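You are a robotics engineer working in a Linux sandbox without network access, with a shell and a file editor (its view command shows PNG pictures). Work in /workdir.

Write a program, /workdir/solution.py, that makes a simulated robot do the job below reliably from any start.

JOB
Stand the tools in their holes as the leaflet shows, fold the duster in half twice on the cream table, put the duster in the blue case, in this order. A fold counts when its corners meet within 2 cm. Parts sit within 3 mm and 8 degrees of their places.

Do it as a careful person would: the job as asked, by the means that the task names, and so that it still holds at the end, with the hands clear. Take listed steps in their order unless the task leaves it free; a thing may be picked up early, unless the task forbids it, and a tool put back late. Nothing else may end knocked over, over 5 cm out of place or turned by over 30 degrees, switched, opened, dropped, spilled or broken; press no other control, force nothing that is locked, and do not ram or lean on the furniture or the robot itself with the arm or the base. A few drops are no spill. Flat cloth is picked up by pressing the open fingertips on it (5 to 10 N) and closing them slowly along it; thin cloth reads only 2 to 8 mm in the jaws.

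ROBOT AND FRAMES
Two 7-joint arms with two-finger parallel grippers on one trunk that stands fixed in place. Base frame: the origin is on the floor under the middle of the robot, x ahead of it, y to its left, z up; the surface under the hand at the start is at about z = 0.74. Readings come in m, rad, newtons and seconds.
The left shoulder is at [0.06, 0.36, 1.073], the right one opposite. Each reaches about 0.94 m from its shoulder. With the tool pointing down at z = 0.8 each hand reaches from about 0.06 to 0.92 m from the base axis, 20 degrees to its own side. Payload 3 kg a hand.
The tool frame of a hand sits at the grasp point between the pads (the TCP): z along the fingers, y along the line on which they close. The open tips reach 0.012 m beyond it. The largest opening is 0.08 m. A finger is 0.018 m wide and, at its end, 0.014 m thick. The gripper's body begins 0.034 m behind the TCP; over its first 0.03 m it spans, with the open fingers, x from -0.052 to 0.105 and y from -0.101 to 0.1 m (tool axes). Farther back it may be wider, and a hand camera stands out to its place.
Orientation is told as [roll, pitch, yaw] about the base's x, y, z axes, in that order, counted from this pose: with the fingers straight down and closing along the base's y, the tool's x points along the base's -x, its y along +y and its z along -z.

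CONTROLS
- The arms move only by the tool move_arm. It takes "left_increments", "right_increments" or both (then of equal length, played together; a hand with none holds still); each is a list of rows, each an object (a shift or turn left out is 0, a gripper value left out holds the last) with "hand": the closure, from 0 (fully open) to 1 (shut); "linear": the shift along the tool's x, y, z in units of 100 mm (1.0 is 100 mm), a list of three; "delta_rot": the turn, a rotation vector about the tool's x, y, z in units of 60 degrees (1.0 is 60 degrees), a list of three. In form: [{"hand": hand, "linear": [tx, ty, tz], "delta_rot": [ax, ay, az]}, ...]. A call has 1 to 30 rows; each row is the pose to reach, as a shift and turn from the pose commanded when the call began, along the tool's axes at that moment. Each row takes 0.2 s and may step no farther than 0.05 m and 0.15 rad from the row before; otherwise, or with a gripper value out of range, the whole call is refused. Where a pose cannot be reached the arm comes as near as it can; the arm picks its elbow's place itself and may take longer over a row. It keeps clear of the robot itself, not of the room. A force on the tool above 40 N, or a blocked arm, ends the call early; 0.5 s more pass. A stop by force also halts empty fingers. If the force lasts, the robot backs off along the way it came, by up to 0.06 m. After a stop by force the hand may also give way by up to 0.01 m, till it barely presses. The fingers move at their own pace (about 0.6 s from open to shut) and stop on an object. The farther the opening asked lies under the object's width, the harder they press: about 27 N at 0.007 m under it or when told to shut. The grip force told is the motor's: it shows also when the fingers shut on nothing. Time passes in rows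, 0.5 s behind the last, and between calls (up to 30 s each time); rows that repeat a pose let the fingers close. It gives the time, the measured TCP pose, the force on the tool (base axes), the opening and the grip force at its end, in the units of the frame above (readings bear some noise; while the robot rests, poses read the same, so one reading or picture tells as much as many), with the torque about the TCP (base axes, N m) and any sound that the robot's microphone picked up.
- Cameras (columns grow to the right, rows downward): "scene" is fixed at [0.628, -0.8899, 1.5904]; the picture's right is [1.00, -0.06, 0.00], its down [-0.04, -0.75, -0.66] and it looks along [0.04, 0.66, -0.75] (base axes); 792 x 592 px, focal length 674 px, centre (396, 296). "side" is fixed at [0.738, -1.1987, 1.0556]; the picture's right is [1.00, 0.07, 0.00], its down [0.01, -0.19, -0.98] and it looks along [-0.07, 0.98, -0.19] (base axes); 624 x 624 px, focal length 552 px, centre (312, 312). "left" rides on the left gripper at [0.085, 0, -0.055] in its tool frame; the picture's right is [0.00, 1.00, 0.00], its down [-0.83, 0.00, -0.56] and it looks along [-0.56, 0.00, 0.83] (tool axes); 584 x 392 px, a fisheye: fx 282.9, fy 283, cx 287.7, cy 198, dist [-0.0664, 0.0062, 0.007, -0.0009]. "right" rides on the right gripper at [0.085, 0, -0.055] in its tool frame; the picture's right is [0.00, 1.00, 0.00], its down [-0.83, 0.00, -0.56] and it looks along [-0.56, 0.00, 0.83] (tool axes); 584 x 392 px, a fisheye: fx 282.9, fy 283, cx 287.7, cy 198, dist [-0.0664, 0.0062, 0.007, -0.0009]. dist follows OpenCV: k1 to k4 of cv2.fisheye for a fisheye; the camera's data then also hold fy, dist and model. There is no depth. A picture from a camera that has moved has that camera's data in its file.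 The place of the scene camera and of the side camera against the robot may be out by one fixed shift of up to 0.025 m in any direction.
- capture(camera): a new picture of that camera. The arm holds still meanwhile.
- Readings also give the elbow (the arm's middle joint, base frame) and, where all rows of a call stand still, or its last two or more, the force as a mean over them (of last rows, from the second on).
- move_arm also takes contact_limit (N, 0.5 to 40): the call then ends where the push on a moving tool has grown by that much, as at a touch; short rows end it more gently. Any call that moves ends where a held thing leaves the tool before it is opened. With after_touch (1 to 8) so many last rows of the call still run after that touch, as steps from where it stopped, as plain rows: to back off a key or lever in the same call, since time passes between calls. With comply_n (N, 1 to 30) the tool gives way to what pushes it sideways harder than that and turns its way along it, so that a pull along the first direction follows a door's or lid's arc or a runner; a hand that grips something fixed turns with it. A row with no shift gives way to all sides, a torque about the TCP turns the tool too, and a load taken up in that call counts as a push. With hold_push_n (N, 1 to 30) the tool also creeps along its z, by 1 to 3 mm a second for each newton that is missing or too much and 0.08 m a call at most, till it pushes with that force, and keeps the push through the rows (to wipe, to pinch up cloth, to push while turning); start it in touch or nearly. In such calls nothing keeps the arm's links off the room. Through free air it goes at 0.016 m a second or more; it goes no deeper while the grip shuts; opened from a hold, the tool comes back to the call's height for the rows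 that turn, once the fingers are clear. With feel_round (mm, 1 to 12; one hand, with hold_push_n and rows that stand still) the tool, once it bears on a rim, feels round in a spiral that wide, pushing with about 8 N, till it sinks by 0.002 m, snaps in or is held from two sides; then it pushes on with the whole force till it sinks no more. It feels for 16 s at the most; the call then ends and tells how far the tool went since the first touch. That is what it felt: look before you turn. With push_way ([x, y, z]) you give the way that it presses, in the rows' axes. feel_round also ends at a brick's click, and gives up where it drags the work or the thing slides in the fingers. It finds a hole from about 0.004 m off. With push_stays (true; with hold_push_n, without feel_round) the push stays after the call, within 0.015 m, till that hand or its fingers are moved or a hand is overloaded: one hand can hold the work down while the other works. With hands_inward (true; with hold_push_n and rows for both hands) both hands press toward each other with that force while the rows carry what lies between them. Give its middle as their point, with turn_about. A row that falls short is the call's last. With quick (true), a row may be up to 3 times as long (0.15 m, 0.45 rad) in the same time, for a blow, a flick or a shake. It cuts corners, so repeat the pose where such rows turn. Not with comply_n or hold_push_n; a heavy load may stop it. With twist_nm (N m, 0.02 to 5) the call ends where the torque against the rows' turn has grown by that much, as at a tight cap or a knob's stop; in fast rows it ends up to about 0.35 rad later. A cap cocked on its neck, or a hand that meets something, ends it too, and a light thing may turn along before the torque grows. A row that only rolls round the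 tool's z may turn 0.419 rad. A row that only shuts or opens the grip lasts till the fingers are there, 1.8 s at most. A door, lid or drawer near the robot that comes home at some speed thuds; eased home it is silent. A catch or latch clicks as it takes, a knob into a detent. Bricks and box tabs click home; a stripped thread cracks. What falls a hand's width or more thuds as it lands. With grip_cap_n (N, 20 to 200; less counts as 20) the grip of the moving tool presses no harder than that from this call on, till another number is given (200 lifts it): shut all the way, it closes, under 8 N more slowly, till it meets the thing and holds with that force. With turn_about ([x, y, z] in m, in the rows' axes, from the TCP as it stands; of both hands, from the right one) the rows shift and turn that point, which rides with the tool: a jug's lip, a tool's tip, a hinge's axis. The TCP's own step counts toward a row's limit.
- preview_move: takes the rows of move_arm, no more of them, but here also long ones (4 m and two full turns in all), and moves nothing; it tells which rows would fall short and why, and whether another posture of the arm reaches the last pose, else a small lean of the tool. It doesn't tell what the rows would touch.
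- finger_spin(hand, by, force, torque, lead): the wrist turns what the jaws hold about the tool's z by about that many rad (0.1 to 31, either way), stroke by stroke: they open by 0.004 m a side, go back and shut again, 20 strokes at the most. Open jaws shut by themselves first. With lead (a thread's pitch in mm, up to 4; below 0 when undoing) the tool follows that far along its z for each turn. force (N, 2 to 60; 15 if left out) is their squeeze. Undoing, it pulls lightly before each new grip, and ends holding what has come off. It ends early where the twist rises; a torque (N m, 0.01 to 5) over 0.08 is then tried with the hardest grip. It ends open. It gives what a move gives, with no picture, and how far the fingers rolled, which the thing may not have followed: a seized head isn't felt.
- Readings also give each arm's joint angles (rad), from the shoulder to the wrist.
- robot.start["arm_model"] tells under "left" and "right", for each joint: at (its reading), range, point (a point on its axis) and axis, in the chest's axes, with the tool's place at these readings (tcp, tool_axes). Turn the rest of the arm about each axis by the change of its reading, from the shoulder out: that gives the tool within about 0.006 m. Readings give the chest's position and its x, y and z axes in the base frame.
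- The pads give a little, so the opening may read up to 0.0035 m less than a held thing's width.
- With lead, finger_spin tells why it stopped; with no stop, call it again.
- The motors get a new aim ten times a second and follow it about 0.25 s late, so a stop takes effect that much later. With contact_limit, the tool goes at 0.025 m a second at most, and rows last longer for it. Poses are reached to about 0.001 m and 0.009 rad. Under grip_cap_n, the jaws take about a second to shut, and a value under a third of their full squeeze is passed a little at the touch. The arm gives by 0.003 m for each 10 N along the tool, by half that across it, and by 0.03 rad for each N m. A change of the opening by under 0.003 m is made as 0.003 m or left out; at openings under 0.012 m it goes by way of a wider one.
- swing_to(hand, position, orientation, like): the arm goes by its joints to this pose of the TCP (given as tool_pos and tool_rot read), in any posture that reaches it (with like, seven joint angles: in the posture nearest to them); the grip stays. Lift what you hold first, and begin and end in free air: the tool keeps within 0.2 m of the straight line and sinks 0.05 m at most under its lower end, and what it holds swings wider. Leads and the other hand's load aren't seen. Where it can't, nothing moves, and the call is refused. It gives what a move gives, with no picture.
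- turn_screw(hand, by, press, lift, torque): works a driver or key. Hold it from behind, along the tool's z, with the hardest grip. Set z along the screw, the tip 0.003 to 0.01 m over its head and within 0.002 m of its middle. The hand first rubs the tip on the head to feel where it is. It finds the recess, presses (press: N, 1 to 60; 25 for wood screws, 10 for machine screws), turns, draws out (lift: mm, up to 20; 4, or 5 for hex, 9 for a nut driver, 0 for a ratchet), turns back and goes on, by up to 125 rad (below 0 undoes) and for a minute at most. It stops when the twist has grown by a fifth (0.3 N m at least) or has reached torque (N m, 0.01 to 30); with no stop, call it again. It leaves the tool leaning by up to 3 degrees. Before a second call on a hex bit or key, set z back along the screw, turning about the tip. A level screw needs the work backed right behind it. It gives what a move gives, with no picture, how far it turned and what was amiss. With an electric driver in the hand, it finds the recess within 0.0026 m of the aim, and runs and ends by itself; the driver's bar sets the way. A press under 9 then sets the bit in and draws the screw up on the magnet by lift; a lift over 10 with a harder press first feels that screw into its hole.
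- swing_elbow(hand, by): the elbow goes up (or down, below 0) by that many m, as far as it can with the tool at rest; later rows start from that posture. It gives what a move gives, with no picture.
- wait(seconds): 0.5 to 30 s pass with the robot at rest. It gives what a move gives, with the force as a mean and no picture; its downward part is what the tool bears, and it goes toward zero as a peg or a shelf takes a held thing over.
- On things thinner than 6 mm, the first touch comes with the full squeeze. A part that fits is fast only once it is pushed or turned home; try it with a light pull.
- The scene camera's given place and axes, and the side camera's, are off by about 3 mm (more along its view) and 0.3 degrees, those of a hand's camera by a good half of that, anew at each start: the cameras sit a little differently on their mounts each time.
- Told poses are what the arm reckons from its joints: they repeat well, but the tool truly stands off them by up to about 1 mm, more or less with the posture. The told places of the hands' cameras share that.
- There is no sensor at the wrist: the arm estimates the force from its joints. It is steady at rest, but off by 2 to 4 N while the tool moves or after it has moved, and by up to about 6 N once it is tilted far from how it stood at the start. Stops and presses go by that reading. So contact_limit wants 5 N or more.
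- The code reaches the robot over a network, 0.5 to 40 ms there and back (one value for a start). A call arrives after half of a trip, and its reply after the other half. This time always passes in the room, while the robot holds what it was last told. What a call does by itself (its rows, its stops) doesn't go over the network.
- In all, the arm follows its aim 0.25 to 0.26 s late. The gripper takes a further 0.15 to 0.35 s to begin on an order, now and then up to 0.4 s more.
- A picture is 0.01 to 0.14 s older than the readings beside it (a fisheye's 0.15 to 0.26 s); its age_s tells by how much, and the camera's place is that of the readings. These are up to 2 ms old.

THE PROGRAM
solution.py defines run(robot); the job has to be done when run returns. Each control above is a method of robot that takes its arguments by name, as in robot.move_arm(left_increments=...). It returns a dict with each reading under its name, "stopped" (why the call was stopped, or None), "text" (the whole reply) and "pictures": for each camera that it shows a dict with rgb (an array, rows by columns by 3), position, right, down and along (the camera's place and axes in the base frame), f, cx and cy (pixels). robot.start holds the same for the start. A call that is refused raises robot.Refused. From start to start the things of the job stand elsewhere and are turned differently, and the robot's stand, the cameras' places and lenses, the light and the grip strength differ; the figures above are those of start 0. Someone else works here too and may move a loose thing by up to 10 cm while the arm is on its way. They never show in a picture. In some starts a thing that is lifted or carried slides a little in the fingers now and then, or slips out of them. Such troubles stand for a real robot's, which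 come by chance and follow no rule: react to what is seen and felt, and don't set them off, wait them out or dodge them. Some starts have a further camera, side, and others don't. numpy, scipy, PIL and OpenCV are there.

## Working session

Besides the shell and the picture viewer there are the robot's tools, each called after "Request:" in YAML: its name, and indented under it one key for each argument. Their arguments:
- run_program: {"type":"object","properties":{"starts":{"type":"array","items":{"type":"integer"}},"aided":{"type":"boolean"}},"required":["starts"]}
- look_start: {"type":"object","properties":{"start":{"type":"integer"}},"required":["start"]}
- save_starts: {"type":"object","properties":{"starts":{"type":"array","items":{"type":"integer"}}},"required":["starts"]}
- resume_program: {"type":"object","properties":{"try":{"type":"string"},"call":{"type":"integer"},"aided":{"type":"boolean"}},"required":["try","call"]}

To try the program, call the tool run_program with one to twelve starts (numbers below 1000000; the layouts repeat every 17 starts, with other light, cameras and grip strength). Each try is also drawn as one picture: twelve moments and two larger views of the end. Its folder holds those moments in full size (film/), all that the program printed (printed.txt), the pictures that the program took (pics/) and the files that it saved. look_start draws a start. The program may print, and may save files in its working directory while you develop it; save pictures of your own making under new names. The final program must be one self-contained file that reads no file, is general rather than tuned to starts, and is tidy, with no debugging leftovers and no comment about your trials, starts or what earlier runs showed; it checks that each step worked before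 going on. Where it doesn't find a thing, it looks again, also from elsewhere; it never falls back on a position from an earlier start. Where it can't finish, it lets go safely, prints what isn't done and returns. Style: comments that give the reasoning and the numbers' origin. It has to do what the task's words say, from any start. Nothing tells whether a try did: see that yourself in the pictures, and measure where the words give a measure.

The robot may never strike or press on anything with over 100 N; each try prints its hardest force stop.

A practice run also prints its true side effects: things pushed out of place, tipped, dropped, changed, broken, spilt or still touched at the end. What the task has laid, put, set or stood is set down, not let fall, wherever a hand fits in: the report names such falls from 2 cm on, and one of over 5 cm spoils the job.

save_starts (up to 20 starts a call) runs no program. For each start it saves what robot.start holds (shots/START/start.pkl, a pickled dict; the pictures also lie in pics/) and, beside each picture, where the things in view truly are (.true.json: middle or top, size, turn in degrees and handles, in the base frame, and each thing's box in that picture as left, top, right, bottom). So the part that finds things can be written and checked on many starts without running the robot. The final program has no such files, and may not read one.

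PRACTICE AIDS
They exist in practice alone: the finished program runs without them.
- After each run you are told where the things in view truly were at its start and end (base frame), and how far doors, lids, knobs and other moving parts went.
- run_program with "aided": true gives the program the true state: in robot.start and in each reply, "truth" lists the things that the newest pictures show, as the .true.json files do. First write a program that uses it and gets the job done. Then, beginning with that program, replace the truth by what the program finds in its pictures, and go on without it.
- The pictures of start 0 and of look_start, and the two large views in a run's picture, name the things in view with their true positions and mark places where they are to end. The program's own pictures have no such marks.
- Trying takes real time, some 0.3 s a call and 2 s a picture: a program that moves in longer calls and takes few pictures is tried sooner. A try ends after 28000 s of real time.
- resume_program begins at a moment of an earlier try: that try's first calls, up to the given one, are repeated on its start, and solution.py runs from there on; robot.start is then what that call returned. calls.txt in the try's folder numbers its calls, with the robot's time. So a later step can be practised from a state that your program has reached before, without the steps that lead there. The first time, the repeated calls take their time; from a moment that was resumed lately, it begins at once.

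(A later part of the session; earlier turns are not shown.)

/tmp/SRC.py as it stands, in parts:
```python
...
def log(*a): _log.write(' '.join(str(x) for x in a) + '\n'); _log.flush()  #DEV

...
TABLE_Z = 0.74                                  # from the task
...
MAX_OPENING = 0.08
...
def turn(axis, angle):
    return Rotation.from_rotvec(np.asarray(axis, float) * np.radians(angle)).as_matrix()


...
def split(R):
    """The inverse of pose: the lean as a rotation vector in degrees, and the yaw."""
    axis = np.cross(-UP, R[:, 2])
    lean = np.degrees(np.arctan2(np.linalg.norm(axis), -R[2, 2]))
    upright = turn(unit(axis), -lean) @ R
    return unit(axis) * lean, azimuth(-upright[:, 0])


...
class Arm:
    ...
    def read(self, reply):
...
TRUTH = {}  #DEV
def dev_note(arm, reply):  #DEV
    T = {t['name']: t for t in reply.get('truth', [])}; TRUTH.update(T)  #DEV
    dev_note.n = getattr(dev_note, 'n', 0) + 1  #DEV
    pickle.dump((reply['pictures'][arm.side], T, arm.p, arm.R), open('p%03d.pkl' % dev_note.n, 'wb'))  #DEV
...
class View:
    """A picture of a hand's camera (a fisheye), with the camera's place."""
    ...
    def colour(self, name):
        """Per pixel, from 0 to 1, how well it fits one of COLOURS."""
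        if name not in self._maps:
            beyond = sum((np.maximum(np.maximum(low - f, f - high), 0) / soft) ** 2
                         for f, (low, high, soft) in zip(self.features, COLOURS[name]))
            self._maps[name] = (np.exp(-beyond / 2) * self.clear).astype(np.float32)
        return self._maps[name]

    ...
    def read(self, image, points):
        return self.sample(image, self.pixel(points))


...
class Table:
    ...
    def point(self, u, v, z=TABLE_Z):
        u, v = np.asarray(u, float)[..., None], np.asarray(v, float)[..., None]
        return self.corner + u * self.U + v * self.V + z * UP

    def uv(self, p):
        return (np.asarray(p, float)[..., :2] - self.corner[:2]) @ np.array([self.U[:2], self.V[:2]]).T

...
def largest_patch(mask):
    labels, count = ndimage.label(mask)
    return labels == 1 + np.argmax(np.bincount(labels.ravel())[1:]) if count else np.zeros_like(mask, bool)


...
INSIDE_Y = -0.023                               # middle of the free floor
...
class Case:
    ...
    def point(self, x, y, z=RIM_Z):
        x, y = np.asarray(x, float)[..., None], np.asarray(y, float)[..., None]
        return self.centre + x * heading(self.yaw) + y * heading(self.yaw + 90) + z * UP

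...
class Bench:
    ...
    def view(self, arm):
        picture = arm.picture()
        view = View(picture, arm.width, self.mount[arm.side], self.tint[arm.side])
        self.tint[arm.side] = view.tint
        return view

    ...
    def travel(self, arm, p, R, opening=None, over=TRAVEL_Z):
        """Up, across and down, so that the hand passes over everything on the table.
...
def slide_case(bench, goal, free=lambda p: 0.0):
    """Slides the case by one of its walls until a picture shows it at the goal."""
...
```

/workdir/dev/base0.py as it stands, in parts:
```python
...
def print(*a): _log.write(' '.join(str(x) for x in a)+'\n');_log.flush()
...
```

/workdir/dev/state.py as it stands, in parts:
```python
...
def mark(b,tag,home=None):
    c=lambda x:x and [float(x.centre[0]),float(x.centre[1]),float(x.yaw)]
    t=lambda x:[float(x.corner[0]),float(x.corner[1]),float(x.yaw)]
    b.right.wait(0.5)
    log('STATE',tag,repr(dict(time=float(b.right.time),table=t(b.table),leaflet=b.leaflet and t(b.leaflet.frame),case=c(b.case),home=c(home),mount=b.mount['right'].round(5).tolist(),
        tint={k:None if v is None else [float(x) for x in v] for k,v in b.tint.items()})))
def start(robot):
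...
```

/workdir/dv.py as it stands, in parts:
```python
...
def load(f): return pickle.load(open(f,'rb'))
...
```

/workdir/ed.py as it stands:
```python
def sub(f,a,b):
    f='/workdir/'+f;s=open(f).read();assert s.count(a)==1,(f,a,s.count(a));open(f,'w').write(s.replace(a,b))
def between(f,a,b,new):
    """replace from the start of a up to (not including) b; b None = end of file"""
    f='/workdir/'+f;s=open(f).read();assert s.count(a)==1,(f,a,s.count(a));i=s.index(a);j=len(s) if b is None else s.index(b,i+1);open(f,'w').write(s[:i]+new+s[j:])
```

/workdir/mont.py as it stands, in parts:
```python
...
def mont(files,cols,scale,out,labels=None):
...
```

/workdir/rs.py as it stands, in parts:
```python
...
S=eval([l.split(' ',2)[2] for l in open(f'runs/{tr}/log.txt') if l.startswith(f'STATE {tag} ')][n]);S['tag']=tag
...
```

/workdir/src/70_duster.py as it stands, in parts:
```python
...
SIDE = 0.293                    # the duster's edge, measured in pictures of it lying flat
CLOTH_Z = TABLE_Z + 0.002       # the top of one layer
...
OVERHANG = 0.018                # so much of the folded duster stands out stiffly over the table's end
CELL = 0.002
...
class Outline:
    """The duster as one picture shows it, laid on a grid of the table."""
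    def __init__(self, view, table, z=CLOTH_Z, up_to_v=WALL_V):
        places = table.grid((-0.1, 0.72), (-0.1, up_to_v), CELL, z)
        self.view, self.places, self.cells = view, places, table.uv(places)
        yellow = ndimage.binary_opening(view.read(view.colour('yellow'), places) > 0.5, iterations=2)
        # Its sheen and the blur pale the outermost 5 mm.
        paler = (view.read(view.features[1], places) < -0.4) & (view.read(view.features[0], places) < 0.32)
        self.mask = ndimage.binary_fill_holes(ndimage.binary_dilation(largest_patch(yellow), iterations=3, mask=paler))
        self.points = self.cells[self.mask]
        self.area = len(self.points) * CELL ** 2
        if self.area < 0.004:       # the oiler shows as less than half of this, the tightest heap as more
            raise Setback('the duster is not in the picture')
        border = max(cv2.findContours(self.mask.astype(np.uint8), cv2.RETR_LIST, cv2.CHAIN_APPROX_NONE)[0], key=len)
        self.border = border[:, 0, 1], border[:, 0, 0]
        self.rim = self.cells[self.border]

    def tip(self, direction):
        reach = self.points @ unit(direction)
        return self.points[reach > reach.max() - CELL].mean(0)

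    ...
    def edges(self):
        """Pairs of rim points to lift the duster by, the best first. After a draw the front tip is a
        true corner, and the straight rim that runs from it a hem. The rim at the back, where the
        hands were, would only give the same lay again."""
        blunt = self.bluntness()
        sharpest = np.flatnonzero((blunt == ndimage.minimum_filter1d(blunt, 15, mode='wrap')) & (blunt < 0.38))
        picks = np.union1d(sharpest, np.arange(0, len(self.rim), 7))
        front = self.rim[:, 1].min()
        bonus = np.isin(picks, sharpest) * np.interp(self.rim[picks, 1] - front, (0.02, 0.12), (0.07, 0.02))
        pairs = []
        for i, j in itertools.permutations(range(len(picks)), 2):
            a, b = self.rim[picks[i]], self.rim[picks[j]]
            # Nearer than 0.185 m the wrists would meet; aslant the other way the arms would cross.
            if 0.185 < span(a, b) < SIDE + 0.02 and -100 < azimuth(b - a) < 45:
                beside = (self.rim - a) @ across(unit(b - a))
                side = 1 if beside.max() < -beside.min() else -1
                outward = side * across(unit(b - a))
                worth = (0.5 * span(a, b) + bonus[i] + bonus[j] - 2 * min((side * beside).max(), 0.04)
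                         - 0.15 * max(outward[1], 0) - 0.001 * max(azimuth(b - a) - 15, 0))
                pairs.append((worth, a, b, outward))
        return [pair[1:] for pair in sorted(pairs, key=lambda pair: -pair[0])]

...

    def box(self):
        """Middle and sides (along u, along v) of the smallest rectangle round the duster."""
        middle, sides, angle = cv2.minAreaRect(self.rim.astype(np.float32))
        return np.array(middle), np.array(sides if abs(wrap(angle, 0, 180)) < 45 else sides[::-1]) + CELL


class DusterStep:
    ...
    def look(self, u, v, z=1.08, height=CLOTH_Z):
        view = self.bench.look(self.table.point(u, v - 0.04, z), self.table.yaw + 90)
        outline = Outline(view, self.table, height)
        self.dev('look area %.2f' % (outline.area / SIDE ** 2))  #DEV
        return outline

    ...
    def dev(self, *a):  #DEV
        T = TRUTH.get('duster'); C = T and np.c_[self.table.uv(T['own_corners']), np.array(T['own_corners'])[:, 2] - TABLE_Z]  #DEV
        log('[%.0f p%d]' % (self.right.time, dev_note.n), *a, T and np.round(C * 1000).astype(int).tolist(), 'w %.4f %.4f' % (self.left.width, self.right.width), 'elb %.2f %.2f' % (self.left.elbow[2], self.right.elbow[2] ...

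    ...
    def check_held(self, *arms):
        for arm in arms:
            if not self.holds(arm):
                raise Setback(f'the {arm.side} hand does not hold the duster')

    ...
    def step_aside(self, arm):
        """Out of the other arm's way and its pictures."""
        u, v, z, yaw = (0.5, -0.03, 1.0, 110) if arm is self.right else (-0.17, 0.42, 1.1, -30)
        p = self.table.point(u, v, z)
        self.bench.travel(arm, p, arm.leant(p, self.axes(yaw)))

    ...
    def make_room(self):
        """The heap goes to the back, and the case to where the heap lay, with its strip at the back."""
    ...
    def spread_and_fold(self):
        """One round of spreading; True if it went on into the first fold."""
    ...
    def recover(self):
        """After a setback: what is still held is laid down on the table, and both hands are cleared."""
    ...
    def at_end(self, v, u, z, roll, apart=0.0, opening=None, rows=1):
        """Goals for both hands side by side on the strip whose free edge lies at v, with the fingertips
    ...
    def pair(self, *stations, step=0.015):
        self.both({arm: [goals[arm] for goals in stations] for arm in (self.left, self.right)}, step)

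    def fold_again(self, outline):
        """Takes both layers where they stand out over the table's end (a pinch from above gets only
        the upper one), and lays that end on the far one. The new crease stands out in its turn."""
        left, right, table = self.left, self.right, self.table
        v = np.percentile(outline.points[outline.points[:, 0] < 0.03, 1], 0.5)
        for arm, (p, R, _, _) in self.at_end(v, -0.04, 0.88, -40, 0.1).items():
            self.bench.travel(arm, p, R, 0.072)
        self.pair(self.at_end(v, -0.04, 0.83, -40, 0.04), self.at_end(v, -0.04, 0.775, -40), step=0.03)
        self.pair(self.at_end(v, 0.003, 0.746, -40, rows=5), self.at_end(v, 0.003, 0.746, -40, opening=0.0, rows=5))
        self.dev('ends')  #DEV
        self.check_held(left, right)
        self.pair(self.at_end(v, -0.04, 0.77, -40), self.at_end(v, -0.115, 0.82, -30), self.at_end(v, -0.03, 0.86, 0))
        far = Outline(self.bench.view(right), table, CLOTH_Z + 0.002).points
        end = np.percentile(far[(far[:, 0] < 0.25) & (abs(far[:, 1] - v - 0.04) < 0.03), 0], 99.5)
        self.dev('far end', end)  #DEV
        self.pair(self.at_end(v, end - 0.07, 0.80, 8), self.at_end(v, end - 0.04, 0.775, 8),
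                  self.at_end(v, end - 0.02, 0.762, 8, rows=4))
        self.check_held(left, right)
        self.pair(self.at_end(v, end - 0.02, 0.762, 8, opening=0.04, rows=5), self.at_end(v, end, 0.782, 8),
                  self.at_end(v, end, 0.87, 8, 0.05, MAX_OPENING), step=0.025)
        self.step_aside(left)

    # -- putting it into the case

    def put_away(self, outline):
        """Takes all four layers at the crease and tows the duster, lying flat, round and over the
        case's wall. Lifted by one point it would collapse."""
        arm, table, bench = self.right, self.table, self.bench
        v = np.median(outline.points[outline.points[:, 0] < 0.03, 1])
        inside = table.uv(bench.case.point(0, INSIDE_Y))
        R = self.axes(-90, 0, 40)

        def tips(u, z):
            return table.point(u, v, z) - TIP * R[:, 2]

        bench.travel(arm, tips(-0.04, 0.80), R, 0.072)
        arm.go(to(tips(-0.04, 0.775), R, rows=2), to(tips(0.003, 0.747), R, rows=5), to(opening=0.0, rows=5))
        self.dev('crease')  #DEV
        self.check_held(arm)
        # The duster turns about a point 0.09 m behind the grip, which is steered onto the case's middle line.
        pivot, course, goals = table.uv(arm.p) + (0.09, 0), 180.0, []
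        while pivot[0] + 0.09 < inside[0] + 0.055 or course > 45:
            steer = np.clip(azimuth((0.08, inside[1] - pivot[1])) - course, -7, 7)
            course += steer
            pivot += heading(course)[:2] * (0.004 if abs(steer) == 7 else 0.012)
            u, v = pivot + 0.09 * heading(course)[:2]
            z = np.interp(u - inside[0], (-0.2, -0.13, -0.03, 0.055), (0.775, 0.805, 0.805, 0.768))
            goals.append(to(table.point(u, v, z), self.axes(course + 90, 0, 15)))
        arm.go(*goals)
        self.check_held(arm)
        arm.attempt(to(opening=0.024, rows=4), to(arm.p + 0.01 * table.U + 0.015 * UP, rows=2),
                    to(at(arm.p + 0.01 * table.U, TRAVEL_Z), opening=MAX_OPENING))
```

```bash
cd /workdir; cat src/40_bench.py src/60_case.py; cat dev/state.py dev/m7.py build.sh lg.sh cm.py
```

```text
# ----------------------------------------------------------------------------
# The workplace: both arms and what is known of the table and the case
# ----------------------------------------------------------------------------

TRAVEL_Z = 0.90     # with the TCP here, an empty hand clears the tallest tool (top at 0.83)
WALL_V = 0.635      # the table is this deep and stands against the wall
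# The box that the task gives for the hand is mostly air. Its parts as pictures show them, in
# the tool frame, as (lowest x, highest x, half width, z at which each begins): the palm, its
# thicker back, a small box behind it and the camera.
HAND_PARTS = ((-0.025, 0.025, 0.101, -0.034), (-0.034, 0.034, 0.101, -0.058),
              (-0.054, 0.0, 0.035, -0.04), (0.0, 0.104, 0.02, -0.036))
HULL = np.vstack([[(x, y, z) for *xs, half, front in HAND_PARTS for x in np.linspace(*xs, 3)
                   for y in np.linspace(-half, half, 7) for z in (front, -0.07, -0.10)],
                  *(0.06 * ring(12) - back * UP for back in (0.15, 0.2, 0.25))])     # the wrist


class Bench:
    def __init__(self, robot):
        self.robot = robot
        self.left, self.right = Arm(robot, 'left'), Arm(robot, 'right')
        self.left.other, self.right.other = self.right, self.left
        self.left.note(robot.start)
        self.mount = {'left': np.zeros(6), 'right': np.zeros(6)}
        self.tint = {'left': None, 'right': None}
        self.table = self.case = self.leaflet = None

    def view(self, arm):
        picture = arm.picture()
        view = View(picture, arm.width, self.mount[arm.side], self.tint[arm.side])
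        self.tint[arm.side] = view.tint
        return view

    def room(self, p, R):
        """The hand's distance from the tall things: the leaflet and the wall."""
        if self.leaflet is None:
            return 1.0
        points = p + HULL @ R.T
        return min(self.leaflet.distance(points).min(), WALL_V - self.table.uv(points)[:, 1].max())

    def travel(self, arm, p, R, opening=None, over=TRAVEL_Z):
        """Up, across and down, so that the hand passes over everything on the table.
        If it would brush the leaflet or the wall, it does its turning further in front."""
        z = max(over, min(arm.p[2], p[2]))
        up = [to(at(arm.p, z))] if arm.p[2] < z - 0.01 else []
        down = [to(at(p, z), R, opening)] if p[2] < z - 0.01 else []
        routes = [up + down + [to(p, R, opening)]]
        if self.leaflet is not None:
            front = self.table.point(0.12, 0.25, z)
            routes.append(up + [to(front), to(front, R)] + down + [to(p, R, opening)])
        routes = [[to(q, arm.leant(q, S), w) for q, S, w in arm.plan(goals, 0.045)] for goals in routes]
        try:
            arm.go(*max(routes, key=lambda goals: min(0.005, *(self.room(*goal[:2]) for goal in goals))), step=0.046)
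        except Setback:
            if arm.stopped:
                raise
            # The arm picks its elbow's place itself and may have wound itself up.
            arm.swing(at(p, z + 0.05), R)
            arm.go(to(p, R, opening))

    def look(self, camera, yaw, lean=-18.0):
        """A view with the right hand's camera at the given place. At a lean of -18 it
        looks nearly straight down, with the fingers out of the picture's middle."""
        arm, R = self.right, pose(yaw, lean)
        for _ in range(3):
            R = arm.leant(camera - R @ HAND_CAMERA, pose(yaw, lean))
        self.travel(arm, camera - R @ HAND_CAMERA, R)
        return self.view(arm)

    def park_left(self):
        """In front of its own shoulder, out of the other arm's way and its pictures."""
        arm = self.left
        arm.go(to(at(arm.p, max(arm.p[2], 1.0))), to(arm.shoulder + [0.36, -0.06, 0.06], pose(-10)))

    def survey(self):
        """Finds the table's corner from high over the space that both arms reach."""
        self.park_left()
        for camera in ([0.44, -0.22, 1.25], [0.50, -0.10, 1.20], [0.40, -0.34, 1.30]):
            self.tint['right'] = None
            view = self.look(np.array(camera), 45)
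            rough = find_table(view)
            self.table = rough and fit_table([view], rough)
            if self.table:
                return view
        raise Setback('the table was not found')

    def find_case(self, view=None):
        """Looks for the case all over the table, then measures it from over its middle."""
        table = self.table
        for u, v in ((0.25, 0.10), (0.40, 0.05), (0.10, 0.05)):
            view = view or self.look(table.point(u, v, 1.2), table.yaw + 90)
            case, score = find_case(view, table.grid((-0.1, 0.8), (-0.1, 0.7), 0.004), np.arange(0, 360, 4))
            log('case', case.centre, case.yaw, score)  #DEV
            if score > 0.5 and self.measure_case(case):
                return
            view = None
        raise Setback('the blue case was not found')

    def measure_case(self, case):
        yaw = self.right.bearing(case.centre) + 20
        case, contrast = fit_case(self.look(at(case.centre, 1.02), yaw), case)
        log('case fit', case.centre, '%.1f %.2f' % (case.yaw, contrast), TRUTH.get('blue case', {}).get('centre'), TRUTH.get('blue case', {}).get('yaw'))  #DEV
        if contrast > 0.55:
            self.case = case
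        return contrast > 0.55

    def calibrate(self):
        """The holes leave 1 mm of play, less than the camera's mounting error; seen
        with the hand turned three ways they give that error."""
        arm, sightings = self.right, []
        middle = self.case.holes().mean(0)
        yaws = sorted((self.case.yaw + 90 * k for k in range(4)), key=lambda a: arm.wrist_turn(a, middle))
        for yaw in [a for a in yaws if arm.yaw_free(a, middle)][:3]:
            view = self.look(at(middle, 0.95), yaw)
            holes = find_holes(view, self.case, list(range(len(TOOLS))))
            if len(holes) >= 4:
                sightings.append((view, holes))
        if len(sightings) < 3:
            raise Setback('the holes of the case did not show')
        self.mount['right'], self.case = calibrate(sightings, self.case)


# ----------------------------------------------------------------------------
# Sliding the case. It stands on the only part of the table that both arms reach,
# so it is slid aside for the folding and afterwards back to where it stood.
# ----------------------------------------------------------------------------

WALL_GRIP_Z = RIM_Z - 0.001     # 13 mm of the wall lie between the pads
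WALL_OPENING = 0.02
# Places on the walls' middle line, far enough from the strip for the palm to miss the
# tools, and the yaw against the case's at which the fingers close across the wall.
WALL_GRIPS = ([(x, -0.1175, 0) for x in (0.0, -0.06, 0.06)]
              + [(x, y, 90) for x in (-0.0935, 0.0935) for y in (-0.03, -0.085)])


def case_route(case, goal, turning_place, long_way=False):
    """Places of the case on its way, 15 mm or 5 degrees apart. It turns only where there is room."""
    spin = wrap(goal.yaw - case.yaw)
    spin -= 360 * np.sign(spin) * long_way
    stops = [np.r_[case.centre[:2], case.yaw], np.r_[goal.centre[:2], case.yaw + spin]]
    if abs(spin) > 20:
        stops[1:1] = np.r_[turning_place[:2], case.yaw], np.r_[turning_place[:2], case.yaw + spin]
    route = [case]
    for a, b in zip(stops, stops[1:]):
        count = 1 + int(max(span(a, b) / 0.015, abs(b[2] - a[2]) / 5))
        route += [Case(*x) for x in np.linspace(a, b, count + 1)[1:]]
    return route


def plan_slide(bench, goal, free=lambda p: 0.0):
    """The hand's poses for the wall grip that takes the case farthest towards the goal.
    free(p) is a bonus for grips with nothing beside the wall."""
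    arm, case, best = bench.right, bench.case, (-9.0, None)
    ways = (False, True) if abs(wrap(goal.yaw - case.yaw)) > 150 else (False,)
    for route in (case_route(case, goal, bench.table.point(0.41, 0.15), way) for way in ways):
        for (x, y, across), flip, lean in itertools.product(WALL_GRIPS, (0, 180), (0, 15, -15, 30, -30)):
            poses = [(c.point(x, y, WALL_GRIP_Z), pose(c.yaw + across + flip, lean)) for c in route]
            if hand_clearance(*poses[0], WALL_OPENING, case.standing()) < 0.008:
                continue
            wrist = np.unwrap([arm.wrist_turn(split(R)[1], p) for p, R in poses], period=360)
            fine = [arm.reaches(p, R) and -100 <= w <= 190 and bench.room(p, R) > 0.01
                    for (p, R), w in zip(poses, wrist)]
            count = (fine + [False]).index(False)
            worth = count / len(poses) - 0.002 * abs(lean) - 0.1 * np.hypot(x, y) + free(poses[0][0])
            if count > 1 and worth > best[0]:
                best = worth, poses[:count]
                dev = x, y, flip, lean, count, len(poses)  #DEV
    if best[1] is None:
        raise Setback('no wall of the case can be reached')
    log('slide plan', dev)  #DEV
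    return best[1]


def slide_case(bench, goal, free=lambda p: 0.0):
    """Slides the case by one of its walls until a picture shows it at the goal."""
    arm = bench.right
    for _ in range(6):
        if span(bench.case.centre, goal.centre) < 0.012 and abs(wrap(bench.case.yaw - goal.yaw)) < 6:
            return
        poses = plan_slide(bench, goal, free)
        p, R = poses[0]
        bench.travel(arm, at(p, RIM_Z + 0.025), R, WALL_OPENING)
        if arm.attempt(to(p, R, rows=8), contact_limit=6):
            arm.attempt(to(opening=0.0), to())
            log('wall', arm.width, arm.force)  #DEV
            if 0.002 < arm.width < 0.009:       # the wall is 4 to 5 mm thick
                arm.attempt(*(to(p, R) for p, R in poses[1:]), to())
                log('slid', arm.width, arm.force, arm.p - poses[-1][0])  #DEV
        # The case has moved with the hand as far as that got.
        reached = min(poses, key=lambda q: span(q[0], arm.p) + 0.002 * angle_between(q[1], arm.R))
        spin = split(reached[1])[1] - split(poses[0][1])[1]
        centre = reached[0] + turn(UP, spin) @ (bench.case.centre - poses[0][0])
        arm.attempt(to(opening=WALL_OPENING), to(), to(arm.p + 0.03 * UP, rows=2))
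        if not bench.measure_case(Case(*centre[:2], bench.case.yaw + spin)):
            bench.find_case()
        log('case at', bench.table.uv(bench.case.centre), wrap(bench.case.yaw - bench.table.yaw), 'expected', bench.table.uv(centre), '%.0f s' % arm.time)  #DEV
    raise Setback('the case could not be slid to its place')

STATE=None
def mark(b,tag,home=None):
    c=lambda x:x and [float(x.centre[0]),float(x.centre[1]),float(x.yaw)]
    t=lambda x:[float(x.corner[0]),float(x.corner[1]),float(x.yaw)]
    b.right.wait(0.5)
    log('STATE',tag,repr(dict(time=float(b.right.time),table=t(b.table),leaflet=b.leaflet and t(b.leaflet.frame),case=c(b.case),home=c(home),mount=b.mount['right'].round(5).tolist(),
        tint={k:None if v is None else [float(x) for x in v] for k,v in b.tint.items()})))
def start(robot):
    b=Bench(robot)
    if STATE:
        S=STATE;b.table=Table(S['table'][:2],S['table'][2]);b.leaflet=S['leaflet'] and Leaflet(S['leaflet'][:2],S['leaflet'][2]);b.case=Case(*S['case'])
        b.mount['right']=np.array(S['mount']);b.tint={k:None if v is None else np.array(v,np.float32) for k,v in S['tint'].items()}
        D=DusterStep(b)
        if S['home']: D.home=Case(*S['home'])
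        return b,D,S['tag']
    v=b.survey();b.find_case(v);b.calibrate();ToolStep(b).run();D=DusterStep(b);mark(b,'tools',D.home);return b,D,'tools'

V0=dict(V)
VARS=[{},dict(bite=0.024),dict(z=0.774),dict(roll=-10),dict(press=0.04,short=0.002,roll=0),dict(off=0.011),dict(taut=0.012),dict(bite=0.024,press=0.04,short=0.002,roll=0),dict(z=0.757,roll=0)]
def corners(D):
    C=np.array(TRUTH['duster']['own_corners']);return np.c_[D.table.uv(C),C[:,2]-TABLE_Z]
def flat(D):
    for k in range(4):
        try:
            o=D.find(.17,.19);c=D.front_corners(o)
            if c: return o,c
            log('SPREAD',k);D.spread()
        except Setback as e:
            log('SETBACK',e);D.recover()
def run(robot):
    b,D,tag=start(robot);k=int(abs(b.table.corner[0])*1e5)%len(VARS)
    if tag=='tools': D.make_room();mark(b,'room',D.home)
    while b.right.time<1500:
        oc=flat(D)
        if not oc: return
        mark(b,'spread',D.home)
        V.update(V0);V.update(VARS[k%len(VARS)])
        try:
            D.fold_once(*oc);o=D.look(0.13,0.18,1.0);C=corners(D);C=C[np.argsort(C[:,0])];P=[c[np.argsort(c[:,2])] for c in (C[:2],C[2:])]
            log('RESULT',VARS[k%len(VARS)],'p%d'%dev_note.n,np.round(C*1000).astype(int).tolist(),o.box()[1]);k+=1
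            D.step_aside(D.right)
            D.pinch(D.left,o,np.array([0.035,C[:2,1].mean()-0.003]),0,0);D.pinch(D.right,o,np.array([C[2:,0].mean()-0.035,C[2:,1].mean()-0.003]),0,0)
            s=span(D.left.p,D.right.p);D.draw_on(s,0.05);D.carry(s,(0.05,0.335,0.79,15),step=0.02);D.let_go(D.left,D.right);D.step_aside(D.left)
        except Setback as e:
            log('SETBACK',e);D.recover()
#!/bin/bash
# build.sh [dev main]  -> solution.py (with #DEV lines)
cd /workdir; if [ -n "$1" ]; then cat $(ls src/*.py | grep -v 90_) dev/state.py $1; else cat src/*.py; fi > solution.py; python -c "import ast;ast.parse(open('solution.py').read())"
#!/bin/bash
# lg.sh RUN START [width]: the log after the tools
awk '/^STATE tools/{f=1;next} f||!h' h=$(grep -c '^STATE tools' runs/$1_start$2/log.txt) runs/$1_start$2/log.txt | grep -v -E '^STATE|^case fit' | sed -E 's/ +/ /g; s/stopped in row [0-9]+ \([a-z]+ hand\): //; s/; the commanded.*//; s/time: [0-9.]+$//; /^(left|right)_/d' | cut -c1-${3:-200}
"""cm.py RUN_start REGEX [first] [count]: crops of the table at the picture before each matching log line -> v/a.png"""
from dv import *
import re
ims=[];lab=[];first=int(sys.argv[3]) if len(sys.argv)>3 else 0;count=int(sys.argv[4]) if len(sys.argv)>4 else 12
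for run in sys.argv[1].split(','):
  L=open(f'runs/{run}/log.txt').read().split('\n');S=eval([l for l in L if l.startswith('STATE')][0].split(' ',2)[2]);tb=Table(S['table'][:2],S['table'][2]);n=0;out=[]
  for l in L:
    m=re.match(r'\[\d+ p(\d+)\]',l)
    if m: n=int(m[1])
    if re.search(sys.argv[2],l): out.append((n,l))
  for n,l in out[first:first+count]:
    pic,T,p,R=load(f'runs/{run}/p{n:03d}.pkl');v=View(pic,0.08,np.array(S['mount']));res=0.0016;lo=np.array([-0.04,-0.02])
    im=np.clip(v.read(v.rgb,tb.grid((lo[0],0.38),(lo[1],0.42),res,0.745)),0,255).astype(np.uint8).transpose(1,0,2)[::-1,:,::-1].copy()
    P=lambda q:(int((q[0]-lo[0])/res),int(im.shape[0]-(q[1]-lo[1])/res))
    for j,c in enumerate(T.get('duster',{}).get('own_corners',[])): cv2.circle(im,P(tb.uv(v.on_plane(v.pixel(c),0.745))),3,[(0,0,255),(255,0,0),(0,160,0),(255,0,255)][j],-1)
    m=re.search(r'(pinch (\w)\w+|grab|kite) \[ *(\S+) +(\S+) *\] *(\S*)',l);t=str(n)
    if m:
        cv2.drawMarker(im,P((float(m[3]),float(m[4]))),(0,0,0),0,10);w=re.search(r'w (\S+) (\S+)',l)
        t+=' '+(m[2] or m[1][0])+' '+(w[1 if m[2]=='l' else 2][3:] if w else m[5][:5])
    ims.append(im);lab.append(t)
mont(ims,7,0.95,'v/a.png',lab)
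```

```bash
cd /workdir; cat dv.py cz.py rs.py ed.py; cat > /tmp/a.py <<'E'
from dv import *
pic,T,p,R=load('runs/036_start68/p049.pkl')
L=open('runs/036_start68/log.txt').read().split('\n');S=eval([l for l in L if l.startswith('STATE')][-1].split(' ',2)[2])
print(S['tint'])
v=View(pic,0.002,np.zeros(6),None)
print(v.tint)
f=v.features
im=v.rgb.astype(np.uint8)[...,::-1]
g=lambda a,lo,hi:cv2.applyColorMap(np.clip((a-lo)/(hi-lo)*255,0,255).astype(np.uint8),cv2.COLORMAP_JET)
mont([im,g(f[0],-0.2,0.4),g(f[1],-1.2,0.2),g(v.colour('yellow'),0,1)],2,1,'v/a.png')
E
python - < /tmp/a.py
```

```text
"""offline access to the sources"""
import os,glob,pickle,sys,numpy as np,cv2
os.chdir('/workdir');_src=''.join(open(f).read() for f in sorted(glob.glob('src/*.py'))).replace("open('log.txt', 'w')","sys.stdout")
exec(compile(_src,'SRC','exec'));open('/tmp/SRC.py','w').write(_src)
from mont import mont
def load(f): return pickle.load(open(f,'rb'))
S22=(17,18,19,20,21,22,24,25,29,31)
def pics(s,run='022'): return [load(f) for f in sorted(glob.glob(f'runs/{run}_start{s}/p[0-9]*.pkl'))]
NAMES=('oiler','drill chuck','brass arbor','chip brush','marking crayon','tommy bar')
"""cz.py RUN_start P... : orthographic crops round the duster with true corners -> v/a.png"""
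from dv import *
run=sys.argv[1];src=sys.argv[2];L=[l for l in open(f'runs/{src}/log.txt') if l.startswith('STATE')][0];S=eval(L.split(' ',2)[2]);tb=Table(S['table'][:2],S['table'][2])
ims=[];lab=[]
for a in sys.argv[3:]:
    n,*o=a.split(':');pic,T,p,R=load(f'runs/{run}/p{int(n):03d}.pkl');C=np.array(T['duster']['own_corners']);right=not(o and 'L' in o[0])
    v=View(pic,0.08,np.array(S['mount']) if right else np.zeros(6));k=o and [int(c) for c in o[0] if c.isdigit()] or [0,1,2,3]
    uv=tb.uv(C);lo=uv[k].min(0)-0.05;hi=uv[k].max(0)+0.05;half=max((hi-lo).max()/2,float(o[1]) if len(o)>1 else 0);m=(lo+hi)/2
    if len(o)>1: m=tb.uv(T['duster']['centre'])
    res=half*2/400;z=C[k,2].mean();G=tb.grid((m[0]-half,m[0]+half),(m[1]-half,m[1]+half),res,z)
    im=np.clip(v.read(v.rgb,G),0,255).astype(np.uint8).transpose(1,0,2)[::-1,:,::-1].copy()
    for j in range(4):
        q=(tb.uv(v.on_plane(v.pixel(C[j]),z))-m+half)/res;cv2.circle(im,(int(q[0]),int(im.shape[0]-q[1])),2,[(0,0,255),(255,0,0),(0,160,0),(255,0,255)][j],-1)
    ims.append(im);lab.append(a)
mont(ims,4,1,'v/a.png',lab)
"""rs.py TRY TAG MAIN [n]: builds solution.py to resume at the n-th STATE TAG of TRY; prints the call"""
import sys,re,os
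tr,tag,main=sys.argv[1:4];n=int(sys.argv[4]) if len(sys.argv)>4 else 0
S=eval([l.split(' ',2)[2] for l in open(f'runs/{tr}/log.txt') if l.startswith(f'STATE {tag} ')][n]);S['tag']=tag
os.system(f'./build.sh {main}');s=open('solution.py').read().replace('STATE=None','STATE='+repr(S));open('solution.py','w').write(s)
print([l[:60] for l in open(f'runs/{tr}/calls.txt') if 'wait' in l and any(abs(float(x)-S['time'])<0.06 for x in re.findall(r'\d+\.\d+',l[:40]))],S['time'])
def sub(f,a,b):
    f='/workdir/'+f;s=open(f).read();assert s.count(a)==1,(f,a,s.count(a));open(f,'w').write(s.replace(a,b))
def between(f,a,b,new):
    """replace from the start of a up to (not including) b; b None = end of file"""
    f='/workdir/'+f;s=open(f).read();assert s.count(a)==1,(f,a,s.count(a));i=s.index(a);j=len(s) if b is None else s.index(b,i+1);open(f,'w').write(s[:i]+new+s[j:])
{'left': [0.03462028503417969, -0.17192983627319336], 'right': [0.01930403709411621, -0.14062976837158203]}
[ 0.0346 -0.1719]
```

View /workdir/v/a.png

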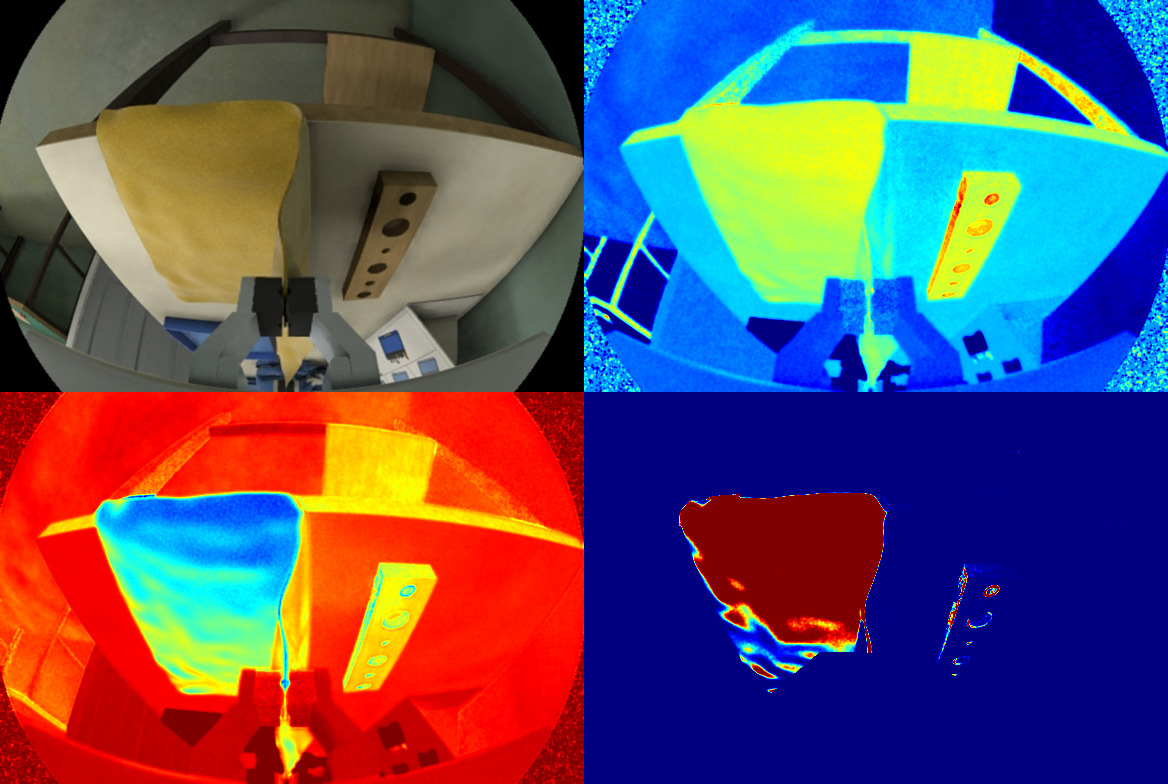

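```bash
cd /workdir; cat > /tmp/a.py <<'E'
from ed import *
f='src/70_duster.py'
between(f,"        # Its sheen and the blur pale","        self.points = self.cells",'''        # Seen at a slant, its sheen pales it to the hue of wood; there is none of that in the folding place.
        u, v = np.moveaxis(self.cells, -1, 0)
        blueness, wooden = view.read(view.features[1], places), view.read(view.features[0], places) > 0.32
        mask = ndimage.binary_propagation(largest_patch(yellow), mask=(
            (blueness < -0.33) & (view.read(view.clear, places) > 0.5) & (u > 0) & (u < 0.33) & (v > 0) & (v < 0.27)))
        self.mask = ndimage.binary_fill_holes(ndimage.binary_dilation(mask, iterations=3, mask=(blueness < -0.4) & ~wooden))
''')
sub(f,"- 0.15 * max(outward[1], 0) - 0.001","- 0.15 * max(outward[1], 0) - 0.03 * outward[1] - 0.001")
between(f,"    def fold_again(self, outline):","    # -- putting it into the case",'''    def fold_again(self, outline):
        """Takes both layers where they stand out over the table's end (a pinch from above gets only
        the upper one), and lays that end on the far one. The new crease stands out in its turn."""
        left, right, table = self.left, self.right, self.table
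        u, v = outline.front_corner(-1)
        for arm, (p, R, _, _) in self.at_end(v, -0.04, 0.88, -40, 0.1).items():
            self.bench.travel(arm, p, R, 0.072)
        self.pair(self.at_end(v, -0.04, 0.83, -40, 0.04), self.at_end(v, -0.04, 0.775, -40), step=0.03)
        self.pair(self.at_end(v, 0.003, 0.746, -40, rows=5), self.at_end(v, 0.003, 0.746, -40, opening=0.0, rows=5))
        self.dev('ends', u, v)  #DEV
        self.check_held(left, right)
        self.pair(self.at_end(v, -0.04, 0.77, -40))
        pull = -0.125
        for _ in range(3):
            self.pair(self.at_end(v, pull, 0.82, -30), self.at_end(v, -0.03, 0.86, 0))
            end, side = Outline(self.bench.view(right), table, CLOTH_Z + 0.002).front_corner(1)
            self.dev('far end', end, side, pull)  #DEV
            too_far = end - (SIDE / 2 - OVERHANG - 0.003)
            if too_far < 0.006:
                break
            pull -= too_far
        end += u - 0.009
        self.pair(self.at_end(side, end - 0.05, 0.80, 8), self.at_end(side, end - 0.02, 0.775, 8),
                  self.at_end(side, end, 0.762, 8, rows=4))
        self.check_held(left, right)
        self.pair(self.at_end(side, end, 0.762, 8, opening=0.04, rows=5), self.at_end(side, end + 0.02, 0.782, 8),
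                  self.at_end(side, end + 0.02, 0.87, 8, 0.05, MAX_OPENING), step=0.025)
        self.step_aside(left)

''')
sub(f,"    def box(self):",'''    def front_corner(self, way):
        """Of the duster lying square with the table: its front corner towards +u (way 1) or -u (-1)."""
        near = self.points[np.linalg.norm(self.points - self.tip((way, -1)), axis=1) < 0.04]
        return np.array([way * np.percentile(way * near[:, 0], 97), np.percentile(near[:, 1], 3)]) + (way * CELL / 2, -CELL / 2)

    def box(self):''')
sub(f,"inside[0] + 0.055 or","inside[0] + 0.063 or")
sub(f,"(-0.2, -0.13, -0.03, 0.055)","(-0.2, -0.13, -0.03, 0.063)")
E
python - < /tmp/a.py; cat > dev/m8.py <<'E'

def corners(D):
    C=np.array(TRUTH['duster']['own_corners']);return np.c_[D.table.uv(C),C[:,2]-TABLE_Z]
def result(D,tag,o):
    C=corners(D);m,s=o.box();d=np.linalg.norm(C[:,None]-C,axis=2)*1000
    log('RESULT',tag,'p%d'%dev_note.n,'t %.0f'%D.right.time,np.round(C*1000).astype(int).tolist(),'box',np.round(m*1000),np.round(s*1000),'fill %.2f'%(o.area/s.prod()),'d',np.sort(d[np.triu_indices(4,1)]).round().tolist())
    return s
def run(robot):
    b,D,tag=start(robot)
    if tag=='tools': D.make_room();mark(b,'room',D.home)
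    while b.right.time<1100:
        try:
            log('ROUND %.0f'%b.right.time)
            if not D.spread_and_fold(): continue
            mark(b,'fold1',D.home)
            o=D.look(0.13,0.18,1.02);s=result(D,'fold1',o)
            if not(0.27<s[0]<0.32 and 0.13<s[1]<0.175): continue
            D.fold_again(o);mark(b,'fold2',D.home)
            o=D.look(0.07,0.18,0.98,0.748);s=result(D,'fold2',o)
            if s.max()>0.18: continue
            D.put_away(o)
            o=D.look(*D.table.uv(b.case.point(0,INSIDE_Y)),1.0,0.752);result(D,'case',o)
            slide_case(b,D.home)
            o=D.look(*D.table.uv(b.case.point(0,INSIDE_Y)),1.0,0.752);result(D,'home',o)
            return
        except Setback as e:
            log('SETBACK',e)
            try: D.recover()
            except Setback as e: log('SETBACK2',e)
E
./build.sh dev/m8.py
```

```text
(no output)
```

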